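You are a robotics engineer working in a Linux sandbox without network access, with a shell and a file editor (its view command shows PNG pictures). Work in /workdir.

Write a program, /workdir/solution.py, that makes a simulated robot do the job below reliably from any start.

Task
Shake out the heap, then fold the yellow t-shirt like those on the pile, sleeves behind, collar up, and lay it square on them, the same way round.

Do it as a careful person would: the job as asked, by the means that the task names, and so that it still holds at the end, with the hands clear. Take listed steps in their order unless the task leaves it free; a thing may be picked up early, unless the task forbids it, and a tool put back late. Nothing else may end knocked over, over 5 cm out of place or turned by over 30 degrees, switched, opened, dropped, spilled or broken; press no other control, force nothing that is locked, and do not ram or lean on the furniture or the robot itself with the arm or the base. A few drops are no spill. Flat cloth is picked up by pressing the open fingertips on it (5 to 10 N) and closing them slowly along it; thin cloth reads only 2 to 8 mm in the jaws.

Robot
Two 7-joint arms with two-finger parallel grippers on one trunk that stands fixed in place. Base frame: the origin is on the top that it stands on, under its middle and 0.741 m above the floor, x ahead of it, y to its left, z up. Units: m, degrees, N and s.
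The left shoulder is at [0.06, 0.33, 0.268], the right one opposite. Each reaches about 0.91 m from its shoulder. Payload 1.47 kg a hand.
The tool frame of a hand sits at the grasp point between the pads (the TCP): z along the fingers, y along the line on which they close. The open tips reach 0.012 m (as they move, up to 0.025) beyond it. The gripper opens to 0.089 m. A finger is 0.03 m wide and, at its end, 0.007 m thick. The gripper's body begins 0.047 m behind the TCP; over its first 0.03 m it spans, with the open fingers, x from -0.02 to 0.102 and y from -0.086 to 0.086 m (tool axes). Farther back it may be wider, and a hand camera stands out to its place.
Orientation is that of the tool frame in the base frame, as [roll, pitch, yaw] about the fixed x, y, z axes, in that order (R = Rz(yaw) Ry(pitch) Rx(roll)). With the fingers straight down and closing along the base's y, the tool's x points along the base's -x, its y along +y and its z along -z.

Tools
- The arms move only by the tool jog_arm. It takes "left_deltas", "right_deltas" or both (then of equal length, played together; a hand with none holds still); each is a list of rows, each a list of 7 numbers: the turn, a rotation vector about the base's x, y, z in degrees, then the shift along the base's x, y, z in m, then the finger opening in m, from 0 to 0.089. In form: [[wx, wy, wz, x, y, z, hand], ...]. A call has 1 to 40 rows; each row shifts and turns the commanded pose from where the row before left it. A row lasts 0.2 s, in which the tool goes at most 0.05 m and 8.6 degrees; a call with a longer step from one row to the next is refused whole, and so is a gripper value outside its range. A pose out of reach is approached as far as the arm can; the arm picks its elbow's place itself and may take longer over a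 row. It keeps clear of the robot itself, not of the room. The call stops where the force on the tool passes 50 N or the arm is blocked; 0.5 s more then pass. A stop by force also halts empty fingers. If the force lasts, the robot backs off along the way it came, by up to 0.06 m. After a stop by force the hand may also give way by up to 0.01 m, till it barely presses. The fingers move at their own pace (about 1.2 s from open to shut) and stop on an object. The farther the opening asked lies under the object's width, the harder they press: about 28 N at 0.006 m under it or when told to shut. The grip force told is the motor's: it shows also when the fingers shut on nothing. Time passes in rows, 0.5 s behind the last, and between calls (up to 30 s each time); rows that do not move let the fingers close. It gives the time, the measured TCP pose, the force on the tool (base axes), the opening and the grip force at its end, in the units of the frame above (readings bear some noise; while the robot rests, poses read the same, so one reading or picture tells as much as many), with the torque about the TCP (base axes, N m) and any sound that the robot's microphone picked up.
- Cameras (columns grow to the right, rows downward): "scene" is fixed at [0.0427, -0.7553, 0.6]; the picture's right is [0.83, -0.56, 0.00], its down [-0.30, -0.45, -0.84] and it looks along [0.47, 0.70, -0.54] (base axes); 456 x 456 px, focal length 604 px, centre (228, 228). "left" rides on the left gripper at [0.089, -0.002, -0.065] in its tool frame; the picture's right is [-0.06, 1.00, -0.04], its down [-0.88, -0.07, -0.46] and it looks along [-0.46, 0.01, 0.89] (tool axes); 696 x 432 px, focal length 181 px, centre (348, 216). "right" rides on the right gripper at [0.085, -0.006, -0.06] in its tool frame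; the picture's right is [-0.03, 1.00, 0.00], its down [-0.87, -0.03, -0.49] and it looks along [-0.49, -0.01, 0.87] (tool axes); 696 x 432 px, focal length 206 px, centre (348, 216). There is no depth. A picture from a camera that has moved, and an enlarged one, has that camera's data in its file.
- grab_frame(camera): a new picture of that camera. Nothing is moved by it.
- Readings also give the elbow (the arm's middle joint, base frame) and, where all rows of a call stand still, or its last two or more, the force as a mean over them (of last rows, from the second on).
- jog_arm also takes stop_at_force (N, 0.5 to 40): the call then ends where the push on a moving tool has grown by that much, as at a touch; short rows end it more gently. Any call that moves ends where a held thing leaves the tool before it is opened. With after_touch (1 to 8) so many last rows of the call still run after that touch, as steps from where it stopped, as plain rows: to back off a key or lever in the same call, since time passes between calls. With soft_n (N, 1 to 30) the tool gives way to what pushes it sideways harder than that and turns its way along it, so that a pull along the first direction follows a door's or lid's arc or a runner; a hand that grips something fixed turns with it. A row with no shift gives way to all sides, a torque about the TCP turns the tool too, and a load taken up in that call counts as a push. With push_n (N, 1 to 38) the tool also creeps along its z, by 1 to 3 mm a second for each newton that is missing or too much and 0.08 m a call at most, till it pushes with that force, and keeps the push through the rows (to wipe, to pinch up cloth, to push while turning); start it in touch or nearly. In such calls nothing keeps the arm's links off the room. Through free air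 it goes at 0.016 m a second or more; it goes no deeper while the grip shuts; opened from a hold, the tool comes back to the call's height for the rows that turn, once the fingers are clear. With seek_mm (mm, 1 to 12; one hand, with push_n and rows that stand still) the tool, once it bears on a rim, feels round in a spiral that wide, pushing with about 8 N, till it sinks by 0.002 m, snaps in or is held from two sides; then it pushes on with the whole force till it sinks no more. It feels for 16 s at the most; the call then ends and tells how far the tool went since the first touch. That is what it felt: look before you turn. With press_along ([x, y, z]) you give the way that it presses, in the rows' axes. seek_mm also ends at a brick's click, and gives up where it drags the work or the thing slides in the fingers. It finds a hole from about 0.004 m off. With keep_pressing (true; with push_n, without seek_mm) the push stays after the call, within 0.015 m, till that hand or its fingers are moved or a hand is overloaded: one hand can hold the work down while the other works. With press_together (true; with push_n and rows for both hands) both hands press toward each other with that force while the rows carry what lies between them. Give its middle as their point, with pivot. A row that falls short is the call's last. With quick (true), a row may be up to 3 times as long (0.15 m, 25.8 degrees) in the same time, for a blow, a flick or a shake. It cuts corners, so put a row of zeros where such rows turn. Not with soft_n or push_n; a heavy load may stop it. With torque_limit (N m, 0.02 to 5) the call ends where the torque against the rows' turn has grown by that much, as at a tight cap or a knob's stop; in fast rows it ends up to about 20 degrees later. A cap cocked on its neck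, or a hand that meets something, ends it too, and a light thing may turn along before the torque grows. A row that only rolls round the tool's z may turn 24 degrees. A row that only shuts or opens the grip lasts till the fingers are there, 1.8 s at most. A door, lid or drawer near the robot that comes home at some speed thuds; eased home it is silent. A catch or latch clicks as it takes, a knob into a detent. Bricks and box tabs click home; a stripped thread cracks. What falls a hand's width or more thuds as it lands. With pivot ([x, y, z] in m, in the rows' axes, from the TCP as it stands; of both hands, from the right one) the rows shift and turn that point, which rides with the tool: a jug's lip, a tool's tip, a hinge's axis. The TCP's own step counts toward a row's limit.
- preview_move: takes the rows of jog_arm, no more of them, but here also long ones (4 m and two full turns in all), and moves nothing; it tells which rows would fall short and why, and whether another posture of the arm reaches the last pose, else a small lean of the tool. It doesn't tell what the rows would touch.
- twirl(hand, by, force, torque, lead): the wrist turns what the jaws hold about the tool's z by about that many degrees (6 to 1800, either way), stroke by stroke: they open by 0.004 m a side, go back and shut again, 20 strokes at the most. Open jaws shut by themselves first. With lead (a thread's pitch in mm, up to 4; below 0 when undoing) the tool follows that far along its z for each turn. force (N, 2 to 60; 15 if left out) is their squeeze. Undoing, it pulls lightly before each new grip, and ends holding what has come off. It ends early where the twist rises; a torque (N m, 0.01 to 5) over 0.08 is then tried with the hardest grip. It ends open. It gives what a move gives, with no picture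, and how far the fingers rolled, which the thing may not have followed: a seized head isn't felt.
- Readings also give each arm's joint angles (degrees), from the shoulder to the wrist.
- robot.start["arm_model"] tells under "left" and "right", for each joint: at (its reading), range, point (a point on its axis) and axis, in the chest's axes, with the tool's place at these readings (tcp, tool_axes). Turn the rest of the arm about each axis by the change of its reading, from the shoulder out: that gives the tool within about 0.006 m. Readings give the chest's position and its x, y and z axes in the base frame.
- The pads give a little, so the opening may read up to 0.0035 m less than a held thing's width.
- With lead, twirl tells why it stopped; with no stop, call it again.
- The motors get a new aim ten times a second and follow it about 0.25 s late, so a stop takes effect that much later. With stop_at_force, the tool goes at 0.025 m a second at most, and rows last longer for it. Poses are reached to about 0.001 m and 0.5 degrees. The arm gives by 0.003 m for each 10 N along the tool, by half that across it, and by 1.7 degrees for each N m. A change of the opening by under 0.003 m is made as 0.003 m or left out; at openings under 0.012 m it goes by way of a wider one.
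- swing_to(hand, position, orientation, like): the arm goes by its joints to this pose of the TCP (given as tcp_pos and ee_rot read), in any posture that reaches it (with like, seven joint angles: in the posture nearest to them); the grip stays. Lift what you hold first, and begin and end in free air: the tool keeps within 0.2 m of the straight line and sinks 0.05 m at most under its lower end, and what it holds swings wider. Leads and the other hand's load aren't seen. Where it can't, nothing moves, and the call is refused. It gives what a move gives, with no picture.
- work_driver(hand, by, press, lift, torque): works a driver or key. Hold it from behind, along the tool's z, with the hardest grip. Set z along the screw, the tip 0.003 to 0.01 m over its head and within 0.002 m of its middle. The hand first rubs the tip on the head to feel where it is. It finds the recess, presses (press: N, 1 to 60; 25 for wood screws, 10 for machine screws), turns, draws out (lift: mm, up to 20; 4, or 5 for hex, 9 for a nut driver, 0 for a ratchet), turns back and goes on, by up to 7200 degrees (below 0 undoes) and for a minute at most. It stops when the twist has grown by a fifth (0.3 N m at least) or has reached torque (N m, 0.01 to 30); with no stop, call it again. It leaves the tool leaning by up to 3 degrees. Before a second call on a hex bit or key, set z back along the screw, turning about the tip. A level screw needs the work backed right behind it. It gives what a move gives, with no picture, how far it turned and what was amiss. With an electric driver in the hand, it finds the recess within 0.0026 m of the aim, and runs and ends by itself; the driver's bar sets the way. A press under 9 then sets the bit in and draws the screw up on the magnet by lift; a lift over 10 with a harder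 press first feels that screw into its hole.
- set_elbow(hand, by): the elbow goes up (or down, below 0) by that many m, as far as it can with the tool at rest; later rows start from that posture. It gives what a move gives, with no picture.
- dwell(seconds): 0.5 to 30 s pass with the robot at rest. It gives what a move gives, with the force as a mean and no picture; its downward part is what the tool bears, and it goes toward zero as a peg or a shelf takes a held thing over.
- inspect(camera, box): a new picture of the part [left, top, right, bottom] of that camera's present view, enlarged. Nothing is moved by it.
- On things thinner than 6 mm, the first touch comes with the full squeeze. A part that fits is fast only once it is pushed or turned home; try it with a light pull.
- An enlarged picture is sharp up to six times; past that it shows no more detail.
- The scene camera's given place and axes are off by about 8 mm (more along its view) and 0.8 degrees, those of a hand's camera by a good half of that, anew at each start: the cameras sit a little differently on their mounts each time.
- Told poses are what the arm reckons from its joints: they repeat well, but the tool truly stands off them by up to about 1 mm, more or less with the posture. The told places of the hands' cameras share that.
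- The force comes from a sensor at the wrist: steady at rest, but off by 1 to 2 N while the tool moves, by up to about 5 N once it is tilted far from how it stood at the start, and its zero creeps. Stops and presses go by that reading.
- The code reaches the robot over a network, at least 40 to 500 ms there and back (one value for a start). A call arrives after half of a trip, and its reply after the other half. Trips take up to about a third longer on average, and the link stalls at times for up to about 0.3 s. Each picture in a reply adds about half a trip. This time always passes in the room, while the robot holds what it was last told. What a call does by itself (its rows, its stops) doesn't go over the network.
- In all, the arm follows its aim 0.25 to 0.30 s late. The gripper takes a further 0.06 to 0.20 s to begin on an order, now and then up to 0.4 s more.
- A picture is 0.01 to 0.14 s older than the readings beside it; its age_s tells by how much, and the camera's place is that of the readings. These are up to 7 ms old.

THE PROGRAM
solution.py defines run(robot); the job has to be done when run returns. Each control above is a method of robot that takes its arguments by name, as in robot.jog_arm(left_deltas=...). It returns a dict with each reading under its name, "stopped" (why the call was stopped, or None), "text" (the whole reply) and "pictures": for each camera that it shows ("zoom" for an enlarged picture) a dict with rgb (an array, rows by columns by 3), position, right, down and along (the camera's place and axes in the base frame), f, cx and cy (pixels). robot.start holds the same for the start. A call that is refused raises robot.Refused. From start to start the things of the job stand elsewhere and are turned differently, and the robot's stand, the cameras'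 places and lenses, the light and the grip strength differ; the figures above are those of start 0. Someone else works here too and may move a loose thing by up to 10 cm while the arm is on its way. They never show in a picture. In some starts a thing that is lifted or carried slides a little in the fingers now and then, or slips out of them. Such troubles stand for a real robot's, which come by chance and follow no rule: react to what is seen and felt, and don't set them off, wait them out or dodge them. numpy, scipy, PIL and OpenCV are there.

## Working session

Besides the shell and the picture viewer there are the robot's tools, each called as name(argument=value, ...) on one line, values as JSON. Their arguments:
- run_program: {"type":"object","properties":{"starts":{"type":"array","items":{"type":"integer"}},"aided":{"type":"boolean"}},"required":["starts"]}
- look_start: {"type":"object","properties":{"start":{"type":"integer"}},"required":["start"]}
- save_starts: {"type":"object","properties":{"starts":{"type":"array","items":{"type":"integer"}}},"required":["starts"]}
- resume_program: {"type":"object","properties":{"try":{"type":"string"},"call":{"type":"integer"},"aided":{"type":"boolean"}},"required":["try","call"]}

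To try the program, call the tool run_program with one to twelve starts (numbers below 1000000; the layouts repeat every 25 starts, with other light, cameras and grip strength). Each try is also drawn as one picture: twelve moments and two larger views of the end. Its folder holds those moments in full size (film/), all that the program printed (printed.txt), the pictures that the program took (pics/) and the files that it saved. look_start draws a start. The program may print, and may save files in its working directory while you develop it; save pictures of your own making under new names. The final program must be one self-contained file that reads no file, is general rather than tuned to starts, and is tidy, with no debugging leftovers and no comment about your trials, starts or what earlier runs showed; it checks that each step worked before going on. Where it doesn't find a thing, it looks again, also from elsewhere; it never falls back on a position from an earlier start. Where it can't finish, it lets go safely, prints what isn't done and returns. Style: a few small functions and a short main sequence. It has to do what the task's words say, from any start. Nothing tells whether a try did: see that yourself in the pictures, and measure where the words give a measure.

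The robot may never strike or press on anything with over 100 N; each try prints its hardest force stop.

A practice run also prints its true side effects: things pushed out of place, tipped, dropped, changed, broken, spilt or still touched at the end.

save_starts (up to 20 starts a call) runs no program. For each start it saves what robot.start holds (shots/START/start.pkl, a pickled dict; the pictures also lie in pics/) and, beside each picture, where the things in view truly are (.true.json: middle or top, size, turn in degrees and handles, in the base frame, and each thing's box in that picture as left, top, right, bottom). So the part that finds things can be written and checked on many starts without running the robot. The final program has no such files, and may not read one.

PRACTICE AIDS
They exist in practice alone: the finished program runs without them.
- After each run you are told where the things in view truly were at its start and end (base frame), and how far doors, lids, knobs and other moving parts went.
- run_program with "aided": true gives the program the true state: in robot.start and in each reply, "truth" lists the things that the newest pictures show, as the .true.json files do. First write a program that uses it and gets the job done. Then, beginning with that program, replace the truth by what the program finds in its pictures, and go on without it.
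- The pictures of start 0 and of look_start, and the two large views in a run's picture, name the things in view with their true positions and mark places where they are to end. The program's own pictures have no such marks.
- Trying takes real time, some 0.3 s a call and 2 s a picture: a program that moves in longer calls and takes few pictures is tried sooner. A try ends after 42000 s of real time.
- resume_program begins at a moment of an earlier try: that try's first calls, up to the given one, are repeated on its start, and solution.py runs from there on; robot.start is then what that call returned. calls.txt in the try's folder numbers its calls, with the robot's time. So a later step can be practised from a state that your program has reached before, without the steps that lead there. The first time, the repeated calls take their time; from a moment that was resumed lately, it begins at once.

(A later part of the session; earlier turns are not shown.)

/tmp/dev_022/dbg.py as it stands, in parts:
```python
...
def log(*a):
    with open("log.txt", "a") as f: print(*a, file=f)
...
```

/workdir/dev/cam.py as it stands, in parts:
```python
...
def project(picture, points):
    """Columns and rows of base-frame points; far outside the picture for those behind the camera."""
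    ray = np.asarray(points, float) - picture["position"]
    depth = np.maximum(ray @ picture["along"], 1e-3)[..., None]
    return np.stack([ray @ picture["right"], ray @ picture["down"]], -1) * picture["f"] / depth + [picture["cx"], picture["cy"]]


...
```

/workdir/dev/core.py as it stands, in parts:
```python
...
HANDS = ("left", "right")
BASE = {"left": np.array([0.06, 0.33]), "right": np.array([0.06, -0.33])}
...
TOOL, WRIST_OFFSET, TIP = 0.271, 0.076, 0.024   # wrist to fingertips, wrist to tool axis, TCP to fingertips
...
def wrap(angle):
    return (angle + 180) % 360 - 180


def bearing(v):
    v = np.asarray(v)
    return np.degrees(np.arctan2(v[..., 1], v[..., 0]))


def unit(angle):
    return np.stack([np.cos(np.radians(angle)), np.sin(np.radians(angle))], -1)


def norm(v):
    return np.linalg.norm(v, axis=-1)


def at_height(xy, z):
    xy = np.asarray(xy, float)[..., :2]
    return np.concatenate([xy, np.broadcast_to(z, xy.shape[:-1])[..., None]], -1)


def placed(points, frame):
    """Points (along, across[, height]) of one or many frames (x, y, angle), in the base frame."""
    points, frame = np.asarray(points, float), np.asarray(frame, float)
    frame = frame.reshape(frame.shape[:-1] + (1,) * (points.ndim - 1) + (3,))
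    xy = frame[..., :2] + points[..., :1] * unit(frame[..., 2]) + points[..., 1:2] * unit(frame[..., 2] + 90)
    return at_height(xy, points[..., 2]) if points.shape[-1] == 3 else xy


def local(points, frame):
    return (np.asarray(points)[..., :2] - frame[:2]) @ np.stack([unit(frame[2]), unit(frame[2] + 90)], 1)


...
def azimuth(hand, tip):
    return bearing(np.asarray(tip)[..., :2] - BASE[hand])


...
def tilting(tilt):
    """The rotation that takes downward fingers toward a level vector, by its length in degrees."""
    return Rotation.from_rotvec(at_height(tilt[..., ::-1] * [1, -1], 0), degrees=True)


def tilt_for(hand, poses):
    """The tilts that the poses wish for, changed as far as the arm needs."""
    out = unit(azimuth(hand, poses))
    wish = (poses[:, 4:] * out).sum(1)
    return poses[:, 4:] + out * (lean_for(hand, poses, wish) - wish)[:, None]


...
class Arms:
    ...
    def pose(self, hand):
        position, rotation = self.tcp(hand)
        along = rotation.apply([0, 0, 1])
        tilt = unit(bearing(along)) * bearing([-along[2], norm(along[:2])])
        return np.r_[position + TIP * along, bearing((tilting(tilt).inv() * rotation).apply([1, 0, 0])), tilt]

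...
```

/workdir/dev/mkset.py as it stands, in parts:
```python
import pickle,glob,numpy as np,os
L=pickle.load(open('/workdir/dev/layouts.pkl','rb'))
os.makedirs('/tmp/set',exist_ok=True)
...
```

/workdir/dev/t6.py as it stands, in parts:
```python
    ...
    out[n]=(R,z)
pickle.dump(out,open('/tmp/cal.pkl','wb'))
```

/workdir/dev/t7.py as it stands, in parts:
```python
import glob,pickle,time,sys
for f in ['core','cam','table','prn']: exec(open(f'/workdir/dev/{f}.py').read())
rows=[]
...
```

View /tmp/a.png

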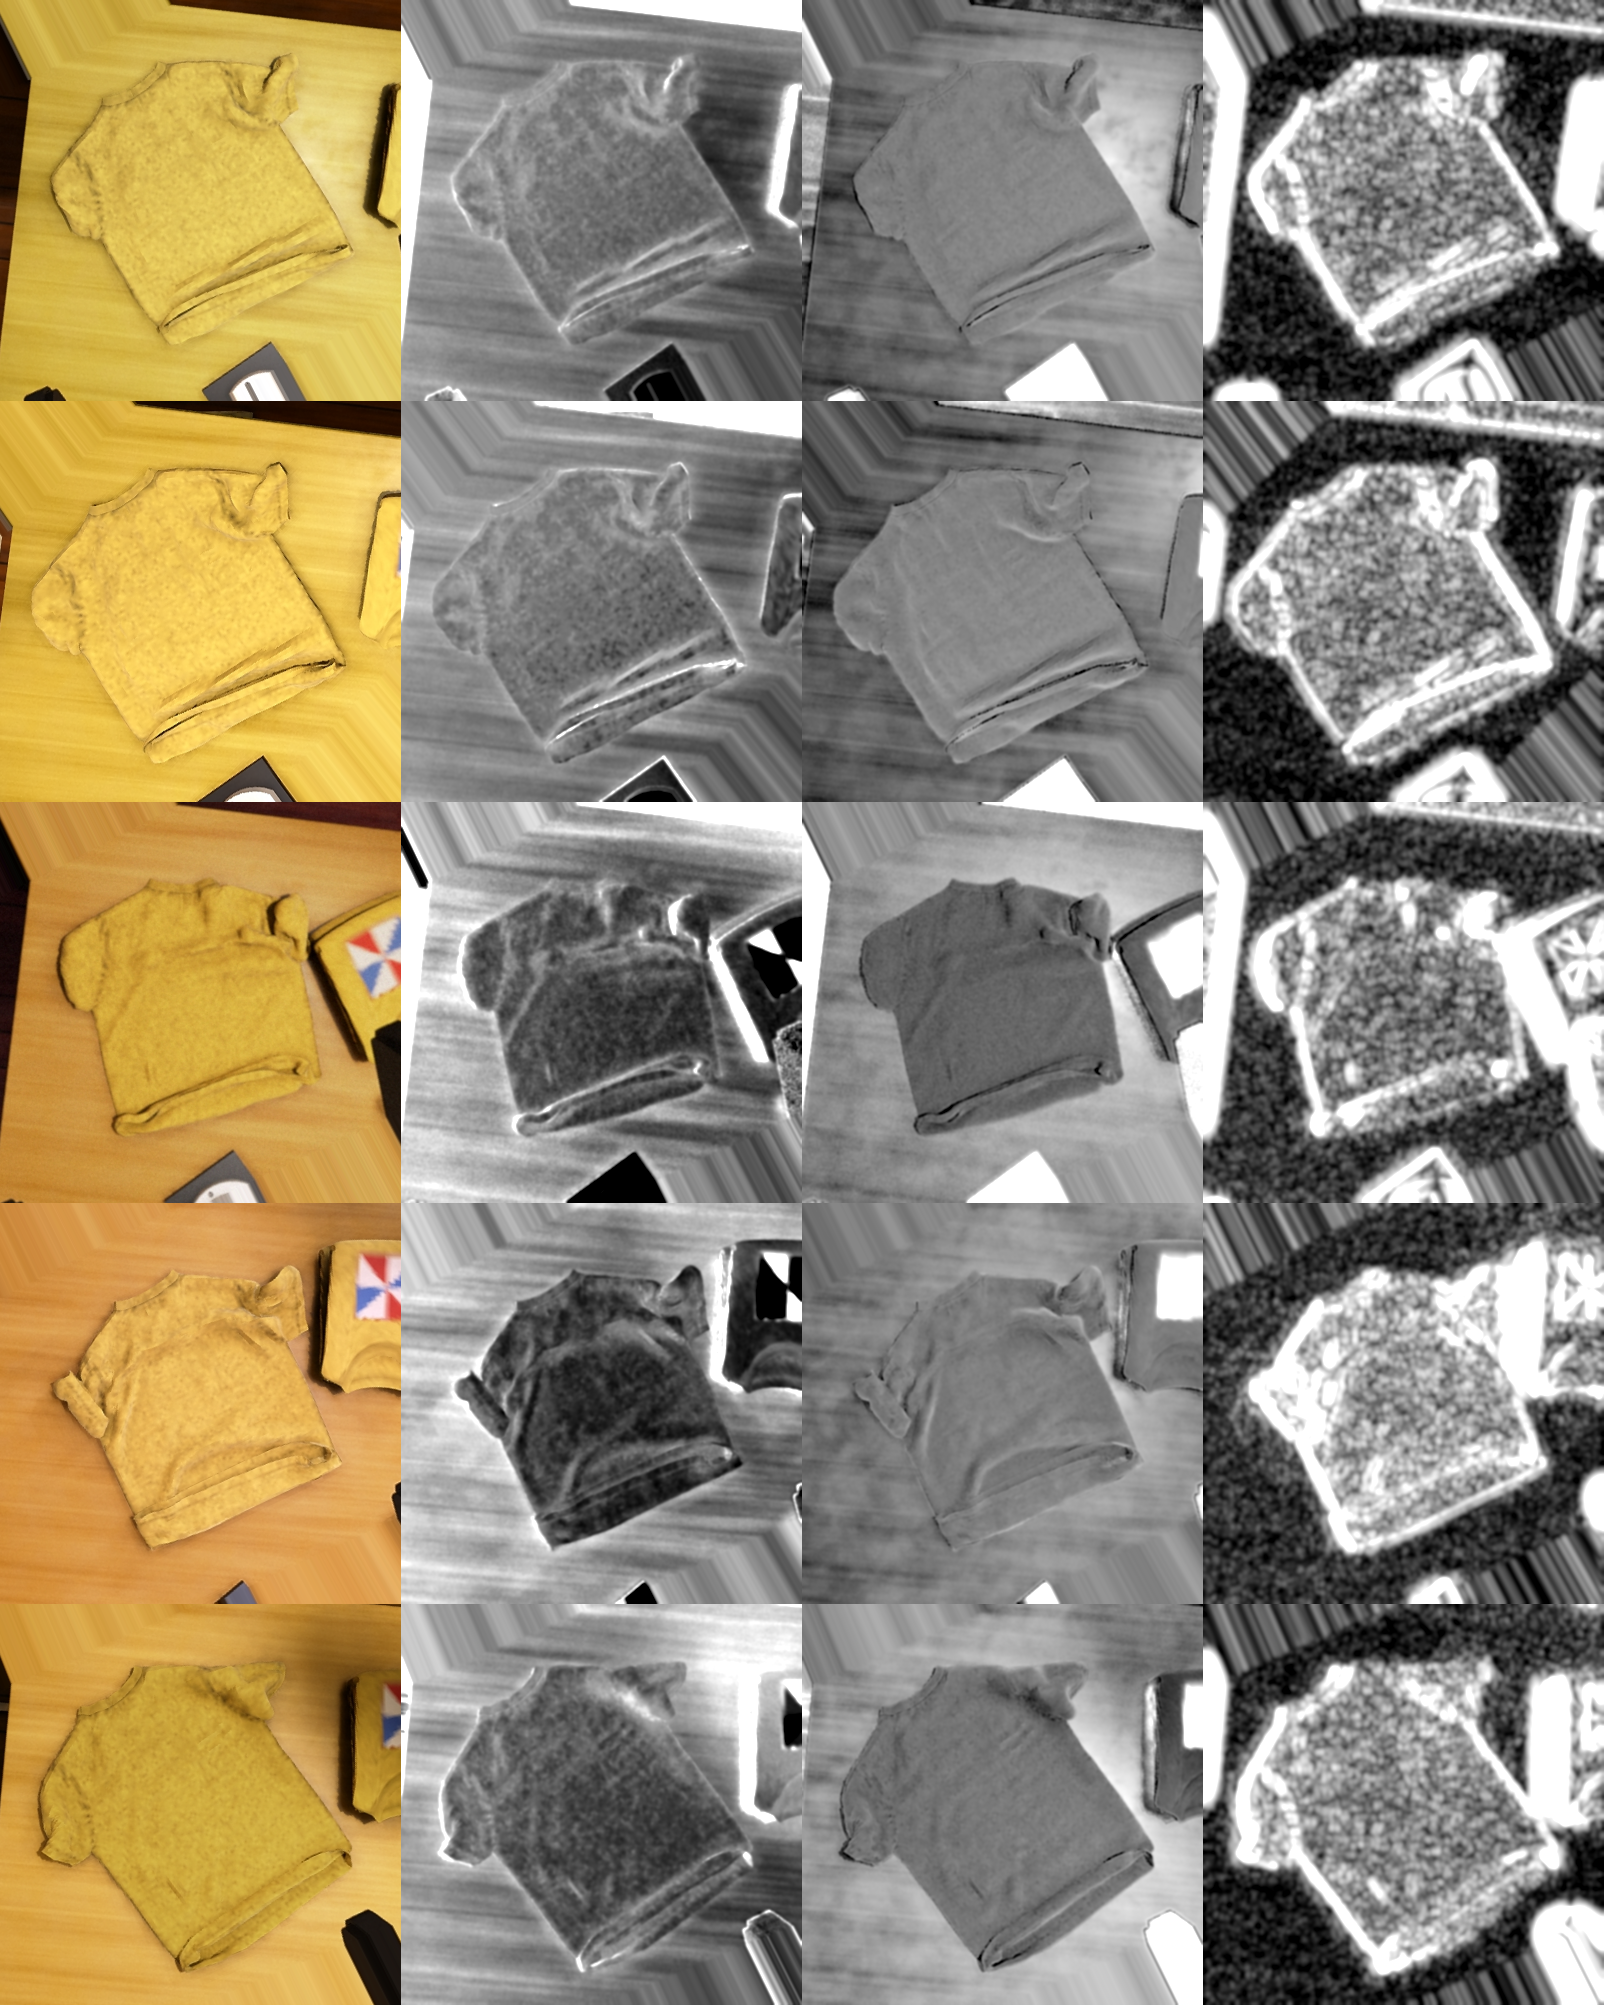

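```bash
cd /workdir && cat > dev/t8.py <<'E'
import glob,pickle,time,sys
for f in ['core','cam','table','prn']: exec(open(f'/workdir/dev/{f}.py').read())
np.set_printoptions(suppress=True,precision=1,linewidth=200)
C=pickle.load(open('/tmp/cal.pkl','rb'))
L=pickle.load(open('/workdir/dev/layouts.pkl','rb'))
def corrected(p,e):
    axes=np.array([p['right'],p['down'],p['along']])
    new=Rotation.from_rotvec(e[3:6]).apply(np.eye(3))@axes
    return {**p,'position':p['position']+e[:3]@axes,**dict(zip(('right','down','along'),new))}
for n,(R,z) in C.items():
    def pts(F,z): return at_height(placed([[0,0],[0.05,0]],F),z)
    F0=R[0][2]
    def res(x):
        out=[]
        for h,p,F,s in R:
            F=F.copy(); F[2]=F0[2]+wrap(2*(F[2]-F0[2]))/2
            px=project(p,pts(F,z+0.031)); q=corrected(p,x[4:].reshape(2,6)[HANDS.index(h)])
            ray=np.c_[(px-[p['cx'],p['cy']])/p['f'],[1,1]]@np.array([q['right'],q['down'],q['along']])
            w=q['position']+ray*((x[3]-q['position'][2])/ray[:,2:])
            out+= [*(w[0,:2]-x[:2])/0.001, wrap(bearing(w[1]-w[0])-x[2])/0.3]
        return np.r_[out,x[4:]/np.tile([.005,.005,.008,.009,.009,.009],2)]
    fit=optimize.least_squares(res,np.r_[F0,0.03,np.zeros(12)])
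    x=fit.x
    print(n,'print',1000*local(x[:2],np.array(L[n%25]['pile'])),'z-table %.1f'%(1000*(x[3]-z)),'ang %.1f'%(wrap(2*(x[2]-L[n%25]['pile'][2]))/2),x[4:]*np.tile([1000]*3+[57.3]*3,2))
    print('   ',fit.fun[:-12])
    if n==200:
        for h,p,F,s in R: print(h,np.array(p['position'])*1000,np.degrees(np.arctan((project(p,pts(F,z+.031))[0]-[p['cx'],p['cy']])/p['f'])))
E
python3 dev/t8.py
```

```text
200 print [-42.5   2. ] z-table 35.7 ang 0.4 [ 1.7  0.1 -0.8 -0.   0.   0.5 -1.3 -0.1 -2.3  0.3  0.  -0.3]
    [ 0.1  0.2  2.3 -0.   0.4  0.1 -0.3  0.7 -0.9  0.1 -0.3  0.3  0.2  0.1  0.5 -0.1 -0.7 -1.3  0.6  0.2 -0.9 -0.7 -0.6  0.   0.4 -0.  -1.6 -0.3  0.   1.3]
left [172.5  54.8 266.1] [10.4  2.7]
left [172.2  55.  506.6] [  7.9 -11.4]
left [309.9 178.2 506.3] [ -0.1 -20.4]
left [310.7 179.1 265. ] [ -3.  -14.1]
right [296.2 117.8 267.1] [ -8.3 -14.3]
right [295.3 120.5 505.2] [ -5.5 -22.3]
right [130.  181.8 506.1] [  1.6 -14.5]
right [130.8 179.8 266.8] [ 5.2 -2. ]
left [443.3 216.4 664.7] [13.3  9.8]
right [ 455.8 -254.1  662.3] [-34.5   9.2]
203 print [-43.    1.5] z-table 32.3 ang 0.6 [-0.9 -3.3  0.3 -0.1 -0.2 -0.2 -4.4  1.8 -4.8  0.   0.2  0.3]
    [ 1.   0.9  2.6  0.4  0.2  0.6  0.6  0.1 -0.9  0.4  0.4 -0.5 -0.   0.1 -0.1 -1.1 -0.9 -0.5 -1.  -0.3 -0.8 -0.4 -0.2 -0.2  0.7 -0.2 -1.3 -0.5 -0.1  1. ]
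204 print [-42.8   1.2] z-table 32.0 ang 0.8 [-1.8  2.8  0.6 -0.2 -0.5  0.1  0.6  0.6  0.4 -0.  -0.1  0.2]
    [ 0.1  0.1  1.6  0.4  0.4  0.5 -0.2  0.3 -0.5  0.5  0.1  0.3 -0.   0.3  0.8 -0.4 -0.7 -0.6 -0.4 -0.3 -0.5 -0.1  0.   0.6  0.3 -0.1 -2.2 -0.2  0.  -0. ]
217 print [-42.4   1.7] z-table 35.9 ang 1.0 [ 1.   0.3 -1.6  0.2  0.1 -0.4 -2.8 -1.7  1.5 -0.2 -0.   0.1]
    [ 0.4 -0.4  1.2 -0.4  0.3  0.1 -0.3  0.1 -0.5  0.4 -0.2 -0.6  0.2  0.3  1.3 -0.3 -0.4 -0.8  0.   0.  -1.2 -0.   0.1 -0.   0.   0.2 -0.5 -0.   0.   0.8]
218 print [-42.7   1.9] z-table 31.2 ang -0.2 [-0.9  0.6  4.  -0.3 -0.9  0.1 -1.9  3.7 -3.7 -0.2  0.5 -0.3]
    [ 0.4 -0.2  1.2 -0.2  0.2  0.1 -0.   0.  -0.3  0.1  0.1 -0.3  0.3 -0.2  0.7 -0.5  0.1 -0.5 -0.1  0.1 -1.1 -0.1  0.  -0.2  0.1 -0.2 -0.4  0.1  0.   0.8]
219 print [-44.    2.1] z-table 32.0 ang 0.1 [-2.5  0.6  0.6 -0.   0.3 -0.1 -9.1  0.9  0.6 -0.5 -0.3 -0.5]
    [ 0.  -0.1  2.   0.  -0.4  0.   0.  -0.2 -1.2  0.3 -0.4 -0.2  0.1  0.3  1.  -0.4 -0.1 -1.   0.1  0.6 -1.3 -0.3  0.   0.   0.   0.2 -0.5  0.   0.1  1.2]
```

```bash
cd /workdir && python3 - <<'E'
import pickle,numpy as np
np.set_printoptions(suppress=True,precision=2,linewidth=200)
L=pickle.load(open('dev/layouts.pkl','rb'))
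for n in sorted(L): print(n,np.array(L[n]['pile']),np.array(L[n]['shirt']['centre'] if isinstance(L[n]['shirt'],dict) else L[n]['shirt']).ravel()[:3])
E
ls runs/006_start14 runs/006_start14/*/ | head -40; cat dev/t5.py
```

```text
0 [  0.21   0.15 203.  ] [ 0.41 -0.26  0.03]
1 [  0.29   0.13 197.  ] [ 0.46 -0.3   0.02]
2 [  0.39   0.19 205.  ] [ 0.26 -0.28  0.03]
3 [  0.22   0.2  202.  ] [ 0.48 -0.18  0.03]
4 [  0.21   0.07 192.  ] [ 0.39 -0.27  0.02]
5 [  0.25   0.11 249.  ] [ 0.4  -0.38  0.02]
6 [  0.44   0.11 154.  ] [ 0.31 -0.42  0.02]
7 [  0.32   0.07 243.  ] [ 0.56 -0.26  0.03]
8 [  0.28   0.06 202.  ] [ 0.55 -0.36  0.03]
9 [  0.35   0.19 212.  ] [ 0.58 -0.29  0.03]
10 [  0.28   0.12 207.  ] [ 0.53 -0.3   0.03]
11 [  0.22   0.2  228.  ] [ 0.52 -0.23  0.02]
12 [  0.26   0.16 240.  ] [ 0.51 -0.23  0.03]
13 [  0.26   0.25 226.  ] [ 0.42 -0.15  0.03]
15 [  0.29   0.17 203.  ] [ 0.61 -0.24  0.03]
16 [  0.17   0.18 232.  ] [ 0.34 -0.31  0.03]
17 [  0.31   0.13 220.  ] [ 0.5  -0.27  0.02]
18 [  0.23   0.09 223.  ] [ 0.44 -0.33  0.03]
19 [  0.3    0.18 216.  ] [ 0.53 -0.24  0.03]
20 [  0.48   0.16 175.  ] [ 0.37 -0.19  0.03]
21 [  0.26   0.08 230.  ] [ 0.5  -0.35  0.03]
22 [  0.5    0.14 153.  ] [ 0.29 -0.36  0.03]
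23 [  0.34   0.1  230.  ] [ 0.58 -0.27  0.03]
24 [  0.26   0.23 232.  ] [ 0.52 -0.17  0.03]
runs/006_start14:
calls.txt
film
film.png
h0_left.pkl
h0_right.pkl
h1_left.pkl
h1_right.pkl
log.txt
pics
printed.txt
s0_left.pkl
s0_right.pkl
s1_left.pkl
s1_right.pkl
s_scene.pkl
solution.py

runs/006_start14/film/:
00_0s.png
01_0s.png
02_4s.png
03_4s.png
04_4s.png
05_4s.png
06_9s.png
07_9s.png
08_9s.png
09_9s.png
10_12s.png
11_12s.png

runs/006_start14/pics/:
000_left.json
000_left.png
000_right.json
000_right.png
000_scene.json
000_scene.png
002_scene.json
import sys; sys.path.insert(0,'/workdir')
import os; os.chdir('/tmp')
from solution import *
np.set_printoptions(suppress=True,precision=2)
for n in sorted(LAY):
    B=Bench(None,n); t=time.time()
    s=f"{n:2d}"
    for f,L,sg,span in ((to_open,SHORT_LAYING,-1,.42),(to_change_hands,LAYING,1,.298),(to_fold,LAYING,-1 if UNDER else 1,.298)):
        F,c=best_place(B,L,sg,span,f)
        s+=f" | {F[0]:.2f} {F[1]:.2f} {F[2]:.0f} c{c:.2f} fr{B.free(placed(OUTLINE*[L[0,0]/.47,1],F)).min():.3f}"
    print(s)
```

look_start(start=14)

```text
t: 0.0
left_tcp_pos: [0.3667, 0.5233, 0.2586]
left_ee_rot: [-180.0, 0.0, -180.0]
left_wrist_force: [0.0, 0.0, 0.1]
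left_moment: [0.0, 0.0, 0.0]
left_width: 0.0887
left_gripper_force: 0.1
left_joint angles: [-56.2, -23.5, 20.8, 133.3, 8.8, 69.1, 139.9]
left_elbow: [0.0359, 0.26, 0.5561]
right_tcp_pos: [0.3854, 0.0696, 0.3111]
right_ee_rot: [180.0, 0.0, 180.0]
right_wrist_force: [0.0, -0.1, -0.1]
right_moment: [0.02, 0.01, 0.0]
right_width: 0.0887
right_gripper_force: 0.1
right_joint angles: [47.0, 7.1, 4.1, 94.7, -0.5, 78.2, -128.8]
right_elbow: [0.117, -0.2631, 0.5519]
chest position: [-0.0001, -0.0, 0.268]
chest axes: [[1.0, 0.0, 0.0], [0.0, 1.0, 0.0], [0.0, 0.0, 1.0]]
pictures: runs/028_start14/pics/000_scene.png, runs/028_start14/pics/000_right.png, runs/028_start14/pics/000_left.png
```

```bash
cd /workdir && python3 - <<'E'
import cv2,numpy as np,pickle
d='runs/028_start14/pics/'
a=cv2.imread(d+'000_scene.png'); b=cv2.imread(d+'000_left.png'); c=cv2.imread(d+'000_right.png')
print(a.shape,b.shape)
H=432
r=lambda i: cv2.resize(i,(int(i.shape[1]*H/i.shape[0]),H))
top=np.hstack([r(b),r(c)])
s=[pickle.load(open(f'runs/006_start14/s0_{h}.pkl','rb')) for h in ('left','right')]
s=[x['rgb'] if 'rgb' in x else x for x in s]
mid=np.hstack([x[...,::-1] for x in s])
bot=np.zeros_like(top); bot[:,:H]=r(a)
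cv2.imwrite('/tmp/a.png',np.vstack([top,mid,bot]))
E
cat runs/006_start14/printed.txt | head -30; cat runs/006_start14/log.txt | head -c 2500
```

```text
(456, 456, 3) (432, 696, 3)
15:52:28 15:52:42
jog 10 3s t=3.7  ('l', [0.3, 0.2503, 0.5795], [-0.1, 0.0, 0.1], 0.0887) ('r', [0.3011, -0.25, 0.5798], [-0.2, -0.2, 0.3], 0.0887)
pic scene s_scene {'own_corners': [[0.221, 0.348, -0.006], [0.273, 0.4, -0.006], [0.381, 0.354, -0.007], [0.19, 0.427, -0.007]], 'neck': [0.361, 0.435, -0.002], 'lies_open': 0.21, 'top_z': 0.104}
pic left s0_left {'own_corners': [[0.221, 0.348, -0.006], [0.273, 0.4, -0.006], [0.381, 0.354, -0.007], [0.19, 0.427, -0.007]], 'neck': [0.361, 0.435, -0.002], 'lies_open': 0.21, 'top_z': 0.104}
pic right s0_right {'own_corners': [[0.221, 0.348, -0.006], [0.273, 0.4, -0.006], [0.381, 0.354, -0.007], [0.19, 0.427, -0.007]], 'neck': [0.361, 0.435, -0.002], 'lies_open': 0.21, 'top_z': 0.104}
pic left h0_left {'own_corners': [[0.221, 0.348, -0.006], [0.273, 0.4, -0.006], [0.381, 0.354, -0.007], [0.19, 0.427, -0.007]], 'neck': [0.361, 0.435, -0.002], 'lies_open': 0.21, 'top_z': 0.104}
pic right h0_right {'own_corners': [[0.221, 0.348, -0.006], [0.273, 0.4, -0.006], [0.381, 0.354, -0.007], [0.19, 0.427, -0.007]], 'neck': [0.361, 0.435, -0.002], 'lies_open': 0.21, 'top_z': 0.104}
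jog 3 2s t=9.4  ('l', [0.2192, 0.4998, 0.5801], [-0.1, 0.0, -0.1], 0.0887) ('r', [0.2987, -0.1009, 0.5812], [0.4, 0.2, 0.6], 0.0887)
pic left s1_left {'own_corners': [[0.221, 0.348, -0.006], [0.273, 0.4, -0.006], [0.381, 0.354, -0.007], [0.19, 0.427, -0.007]], 'neck': [0.361, 0.435, -0.002], 'lies_open': 0.21, 'top_z': 0.104}
pic right s1_right {'own_corners': [[0.221, 0.348, -0.006], [0.273, 0.4, -0.006], [0.381, 0.354, -0.007], [0.19, 0.427, -0.007]], 'neck': [0.361, 0.435, -0.002], 'lies_open': 0.21, 'top_z': 0.104}
pic left h1_left {'own_corners': [[0.221, 0.348, -0.006], [0.273, 0.4, -0.006], [0.381, 0.354, -0.007], [0.19, 0.427, -0.007]], 'neck': [0.361, 0.435, -0.002], 'lies_open': 0.21, 'top_z': 0.104}
pic right h1_right {'own_corners': [[0.221, 0.348, -0.006], [0.273, 0.4, -0.006], [0.381, 0.354, -0.007], [0.19, 0.427, -0.007]], 'neck': [0.361, 0.435, -0.002], 'lies_open': 0.21, 'top_z': 0.104}Traceback (most recent call last):
  File "<stdin>", line 10, in <module>
TypeError: tuple indices must be integers or slices, not tuple
```

View /tmp/a.png

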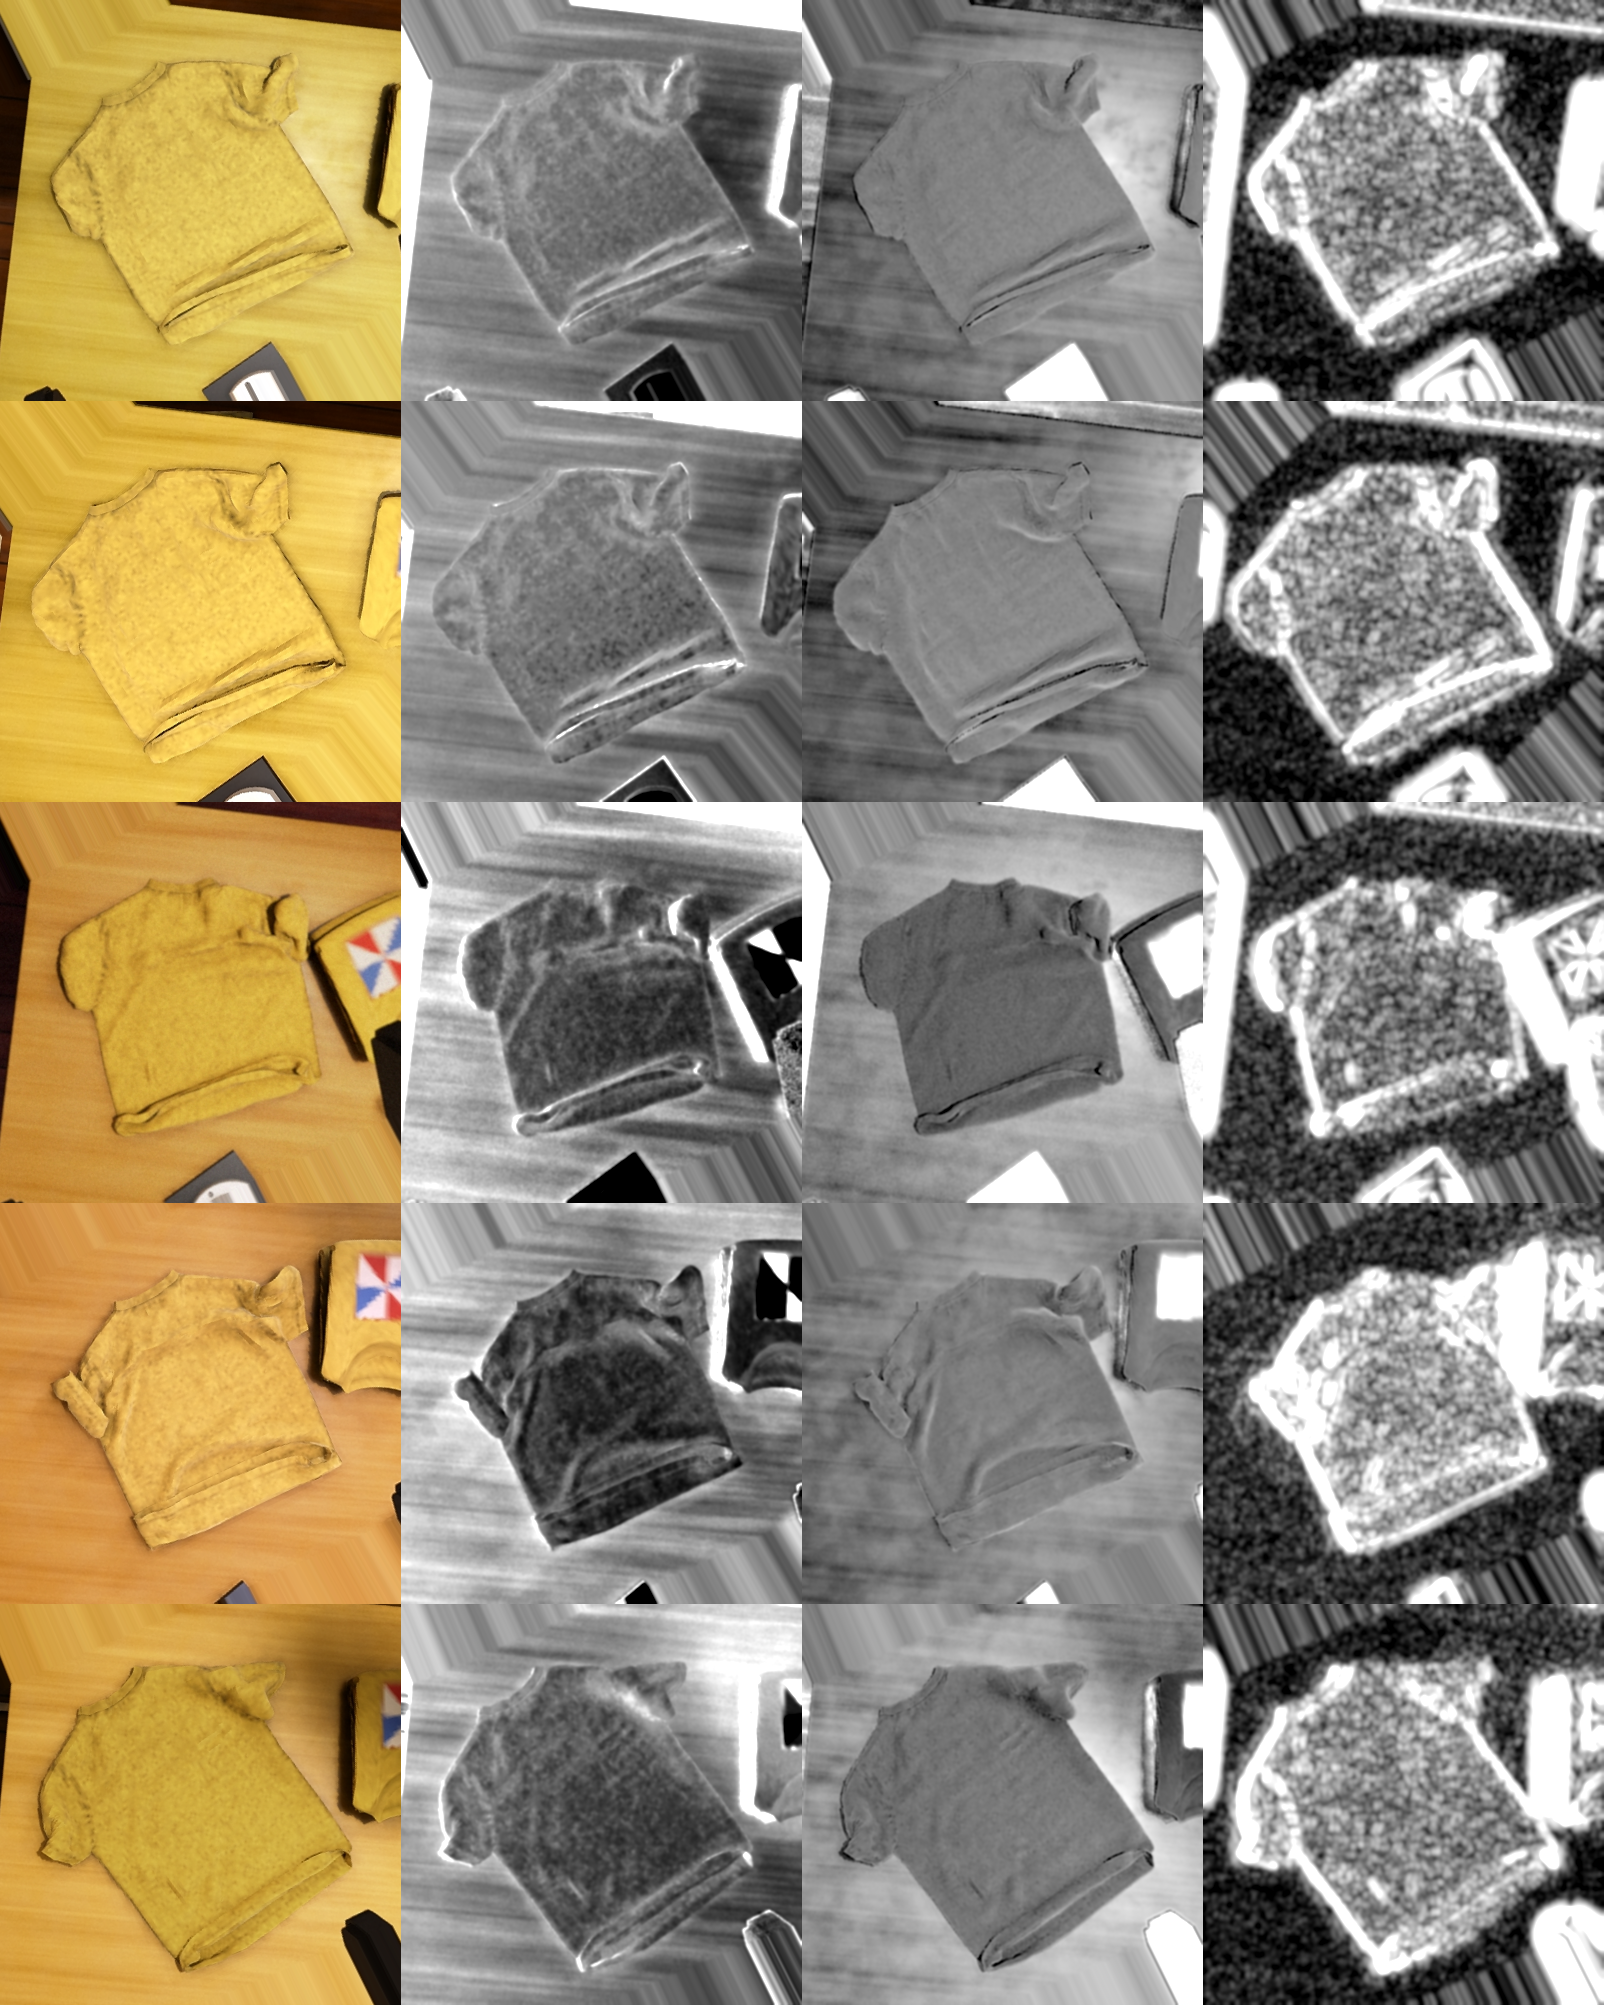

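```bash
cd /workdir && python3 - <<'E'
import cv2,numpy as np,pickle
d='runs/028_start14/pics/'
a=cv2.imread(d+'000_scene.png'); b=cv2.imread(d+'000_left.png')
s=[pickle.load(open(f'runs/006_start14/{h}.pkl','rb'))[0] for h in ('s1_left','s0_right')]
mid=np.hstack([x['rgb'][...,::-1] for x in s])
top=np.zeros_like(mid); top[:,:432]=cv2.resize(a,(432,432)); top[:,696:]=b
cv2.imwrite('/tmp/a.png',np.vstack([top,mid]))
E
```

```text
(no output)
```

View /tmp/a.png

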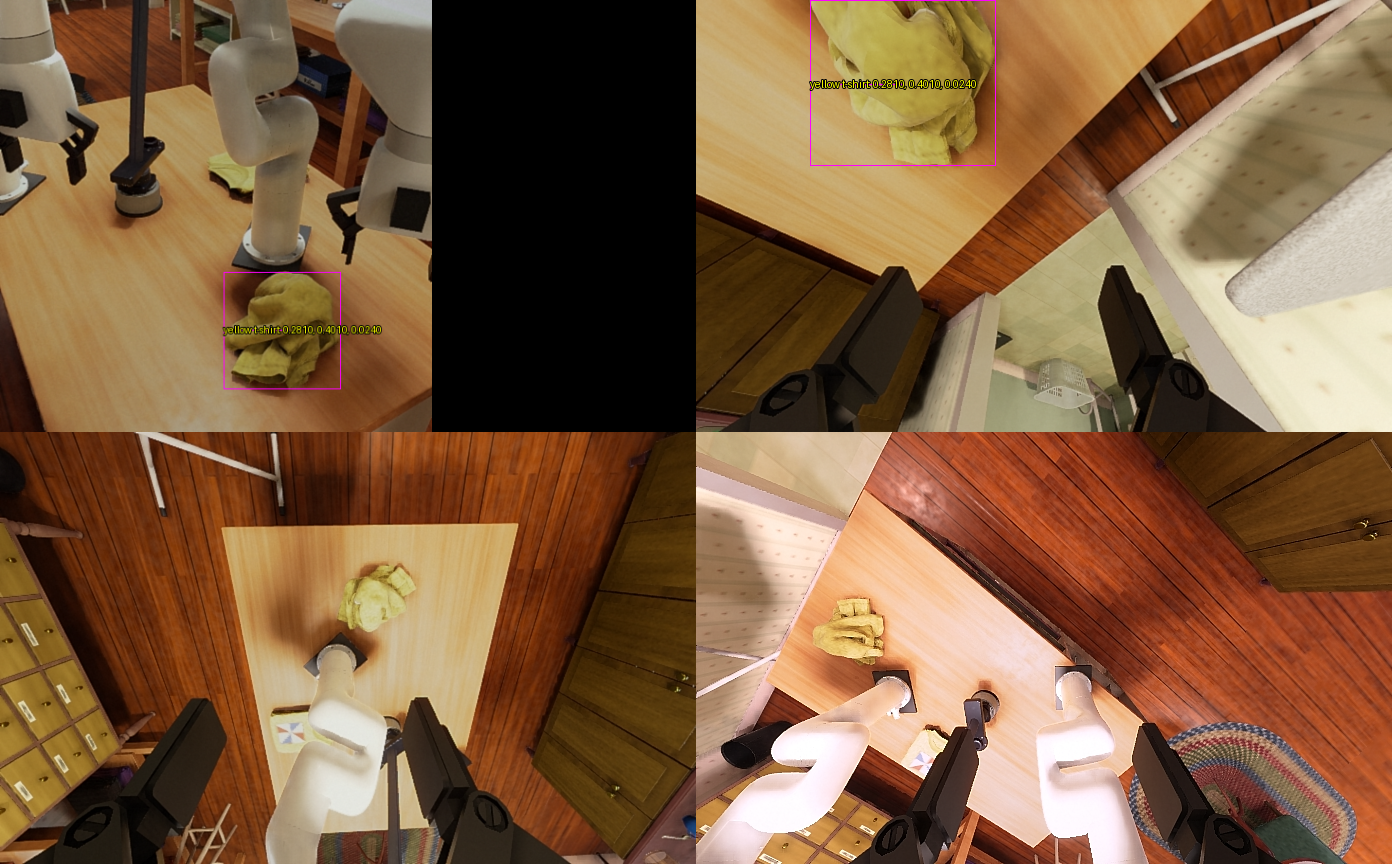

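```bash
cd /workdir && python3 - <<'E'
import glob,pickle,re,ast
for d in sorted(glob.glob('runs/027_*')):
    z=pickle.load(open(d+'/d.pkl','rb'))['info'][0]; out=[]
    for l in open(d+'/log.txt'):
        if l.startswith('jog') and 'push_n' in l:
            T=[ast.literal_eval(x) for x in re.findall(r"\('[lr]'.*?\]\)",l)]
            if T[0][3]<0.012: out.append([(round(1000*(t[1][2]-z)),round(1000*t[3],1),round((t[1][4]**2+t[1][5]**2)**.5)) for t in T])
    print(d[5:],round(z,4),*out)
E
cat > dev/t9.py <<'E'
import glob,pickle,time,sys
for f in ['core','cam','table','prn']: exec(open(f'/workdir/dev/{f}.py').read())
np.set_printoptions(suppress=True,precision=1,linewidth=200)
SURVEY = {"left": np.r_[0.39, 0.23, 0.55, -17, 22 * unit(-17)], "right": np.r_[0.41, -0.26, 0.55, 11, 24 * unit(11)]}
def cam(h,pose):
    pose=np.array(pose,float)
    R=tilting(tilt_for(h,pose[None])[0])*Rotation.from_euler('xz',[180,pose[3]],degrees=True)
    return dict(position=pose[:3]+R.apply([0.087,0,-0.062-TIP]),right=R.apply([0,1,0]),down=R.apply([-.88,0,-.475]),along=R.apply([-.475,0,.88]),f=200,cx=348,cy=216)
def corrected(p,e):
    axes=np.array([p['right'],p['down'],p['along']])
    new=Rotation.from_rotvec(e[3:6]).apply(np.eye(3))@axes
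    return {**p,'position':p['position']+e[:3]@axes,**dict(zip(('right','down','along'),new))}
def back(p,e,pts,z):
    px=project(p,pts); q=corrected(p,e)
    ray=np.c_[(px-[p['cx'],p['cy']])/p['f'],np.ones(len(px))]@np.array([q['right'],q['down'],q['along']])
    return q['position']+ray*((z-q['position'][2])/ray[:,2:])
def jac(f,n): return np.array([(f(1e-5*v)-f(0*v))/1e-5 for v in np.eye(n)]).T
def test(name,views,pr,ang=0.5):
    pts=at_height(pr+np.array([[0,0],[.05,0]]),0.03)
    V=[(h,cam(h,p)) for h,p in views]
    px=[project(p,pts)[0] for h,p in V]
    ok=[20<x[0]<676 and 20<x[1]<260 for x in px]; V=[v for v,k in zip(V,ok) if k]
    def res(x):
        o=[]
        for h,p in V:
            w=back(p,x[4:].reshape(2,6)[HANDS.index(h)],pts,.03+x[3]); o+=[*(w[0,:2]-x[:2])/.0007,(bearing(w[1]-w[0])-x[2])/ang]
        return np.r_[o,x[4:]/np.tile([.004,.004,.006,.008,.008,.008],2)]
    J=jac(res,16); C=np.linalg.inv(J.T@J)
    S=at_height([[.2,-.1],[.55,0],[.35,-.5],[.65,-.3]],0); o=[]
    Js=[jac(lambda x:back(cam(h,SURVEY[h]),x[4:].reshape(2,6)[HANDS.index(h)],S,0)[:,:2].ravel(),16) for h in HANDS]
    for K in Js+[(Js[0]+Js[1])/2]: o.append(1000*np.sqrt(np.diag(K@C@K.T).reshape(-1,2).sum(1)))
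    print(name,len(V),'/',len(ok),'print',1000*np.sqrt(np.diag(C))[[0,1,3]],*o)
for pr in np.array([[.25,.2],[.33,.15],[.54,.12]]):
    S=list(SURVEY.items())
    A=[(h,[*pr,z,azimuth(h,pr)+t,0,0]) for h in HANDS for z in (.18,.42) for t in (-90,90)]
    B=[(h,[*SURVEY[h][:2],z,t,0,0]) for h in HANDS for z in (.25,.5) for t in (-160,0,160)]
    test('A',S+A,pr); test('B',S+B,pr)
    for d in (.2,.25):
      Cc=[(h,[max(pr[0],.33),pr[1]+s*d,z,t,0,0]) for h,s in zip(HANDS,(1,-1)) for z in (.17,.45) for t in (0,s*160)]
      test('C',S+Cc,pr)
    Dd=[(h,[max(pr[0],.33),pr[1]+s*.22,z,t,0,0]) for h,s in zip(HANDS,(1,-1)) for z in (.2,.45) for t in (0,s*80,s*160)]
    test('D',S+Dd,pr)
    E=[(h,[*(pr+.15*unit(azimuth(h,pr))*(1 if norm(pr-BASE[h])<.42 else -1)),z,azimuth(h,pr)+t,0,0]) for h in HANDS for z in (.16,.42) for t in (-90,90)]
    test('E',S+E,pr)
E
python3 dev/t9.py
```

```text
027_start300 -0.001 [(5, 6.5, 1), (3, 4.4, 0)] [(2, 2.3, 1), (2, 2.9, 1)] [(2, 5.7, 1), (2, 4.4, 0)] [(2, 3.1, 0), (2, 3.9, 0)] [(2, 3.6, 0), (3, 3.6, 0)] [(4, 6.5, 10), (5, 7.3, 10)]
027_start328 -0.002 [(6, 7.7, 1), (4, 4.3, 1)] [(4, 5.9, 1), (4, 2.8, 0)] [(3, 5.9, 1), (4, 3.1, 0)] [(3, 3.7, 0), (4, 4.0, 0)] [(3, 4.0, 0), (4, 3.1, 0)] [(6, 7.1, 10), (7, 7.1, 10)]
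027_start366 -0.002 [(7, 7.2, 1), (4, 4.4, 0)] [(4, 5.5, 1), (3, 2.5, 0)] [(3, 2.5, 0), (3, 2.5, 0)] [(4, 4.0, 0), (4, 4.7, 0)] [(4, 4.0, 0), (4, 2.9, 1)] [(5, 4.7, 10), (7, 7.6, 10)]
027_start394 -0.004 [(6, 5.9, 2), (4, 4.1, 1)] [(3, 4.3, 1), (2, 3.5, 0)] [(3, 3.2, 0), (3, 4.9, 0)] [(3, 4.1, 0), (3, 2.7, 1)] [(3, 3.5, 0), (3, 3.2, 1)] [(7, 7.6, 10), (6, 7.3, 10)]
027_start402 -0.001 [(6, 6.7, 1), (8, 4.1, 21)] [(3, 4.3, 0), (3, 1.9, 1)] [(3, 2.4, 1), (3, 5.3, 0)] [(4, 4.1, 0), (3, 3.6, 1)] [(4, 4.3, 0), (3, 3.6, 0)] [(4, 6.5, 10), (6, 7.7, 10)]
027_start431 -0.008 [(8, 5.6, 16), (4, 4.3, 1)] [(3, 2.0, 1), (3, 3.3, 0)] [(3, 2.6, 1), (3, 3.6, 0)] [(3, 5.6, 1), (3, 4.0, 0)] [(3, 3.6, 3), (3, 3.6, 0)] [(4, 4.3, 10), (7, 7.9, 10)]
A 10 / 10 print [0.2 0.2 3.7] [2.2 1.5 4.  3. ] [2.5 1.5 2.8 1.6] [1.9 1.  2.7 1.8]
B 12 / 14 print [0.7 0.6 1.6] [2.2 1.1 3.9 2.7] [1.6 1.2 1.6 1.1] [1.6 0.8 2.3 1.5]
C 10 / 10 print [0.4 0.6 1.9] [1.9 1.1 3.7 2.5] [1.7 1.  1.8 1. ] [1.5 0.7 2.2 1.4]
C 10 / 10 print [0.5 0.6 1.8] [1.9 1.1 3.8 2.5] [1.6 1.  1.6 0.8] [1.4 0.7 2.2 1.3]
D 12 / 14 print [0.4 0.6 1.8] [1.8 1.  3.5 2.3] [1.7 0.9 1.8 0.9] [1.4 0.6 2.2 1.3]
E 10 / 10 print [0.5 0.5 2.4] [2.1 1.2 4.  2.8] [1.7 1.1 1.9 1.2] [1.4 0.7 2.4 1.6]
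A 10 / 10 print [0.2 0.2 3.5] [2.1 1.4 3.9 3. ] [2.4 1.4 2.8 1.6] [1.7 0.9 2.6 1.8]
B 13 / 14 print [0.5 0.6 1.6] [2.2 1.1 3.7 2.6] [1.5 0.9 1.4 0.7] [1.5 0.7 2.1 1.3]
C 10 / 10 print [0.4 0.5 1.7] [1.9 1.1 3.7 2.6] [1.5 1.  1.6 0.9] [1.3 0.7 2.1 1.4]
C 10 / 10 print [0.5 0.5 1.7] [1.8 1.1 3.8 2.5] [1.4 1.  1.4 0.8] [1.3 0.7 2.1 1.3]
D 12 / 14 print [0.4 0.5 1.6] [1.8 1.  3.6 2.4] [1.4 0.9 1.5 0.8] [1.2 0.7 2.  1.3]
E 10 / 10 print [0.5 0.5 2.2] [2.3 1.2 4.1 2.9] [1.6 1.1 1.8 1.1] [1.5 0.7 2.4 1.6]
A 10 / 10 print [0.3 0.3 1.9] [3.9 1.4 5.6 3.5] [1.9 1.1 2.3 1.4] [2.3 0.9 3.1 1.9]
B 12 / 14 print [0.6 0.5 1.6] [1.9 1.  3.5 2.4] [1.5 0.9 1.3 0.6] [1.2 0.7 1.9 1.3]
C 10 / 10 print [0.5 0.5 1.7] [2.2 1.2 4.  2.7] [1.8 1.1 1.6 0.9] [1.5 0.8 2.2 1.4]
C 10 / 10 print [0.6 0.5 1.7] [2.1 1.1 4.1 2.7] [1.7 1.  1.5 0.8] [1.4 0.8 2.2 1.4]
D 12 / 14 print [0.5 0.5 1.5] [2.1 1.1 3.9 2.5] [1.7 1.  1.5 0.7] [1.4 0.8 2.1 1.3]
E 10 / 10 print [0.5 0.5 1.9] [2.1 1.3 3.9 2.8] [1.7 1.1 1.7 1.1] [1.4 0.8 2.3 1.6]
```

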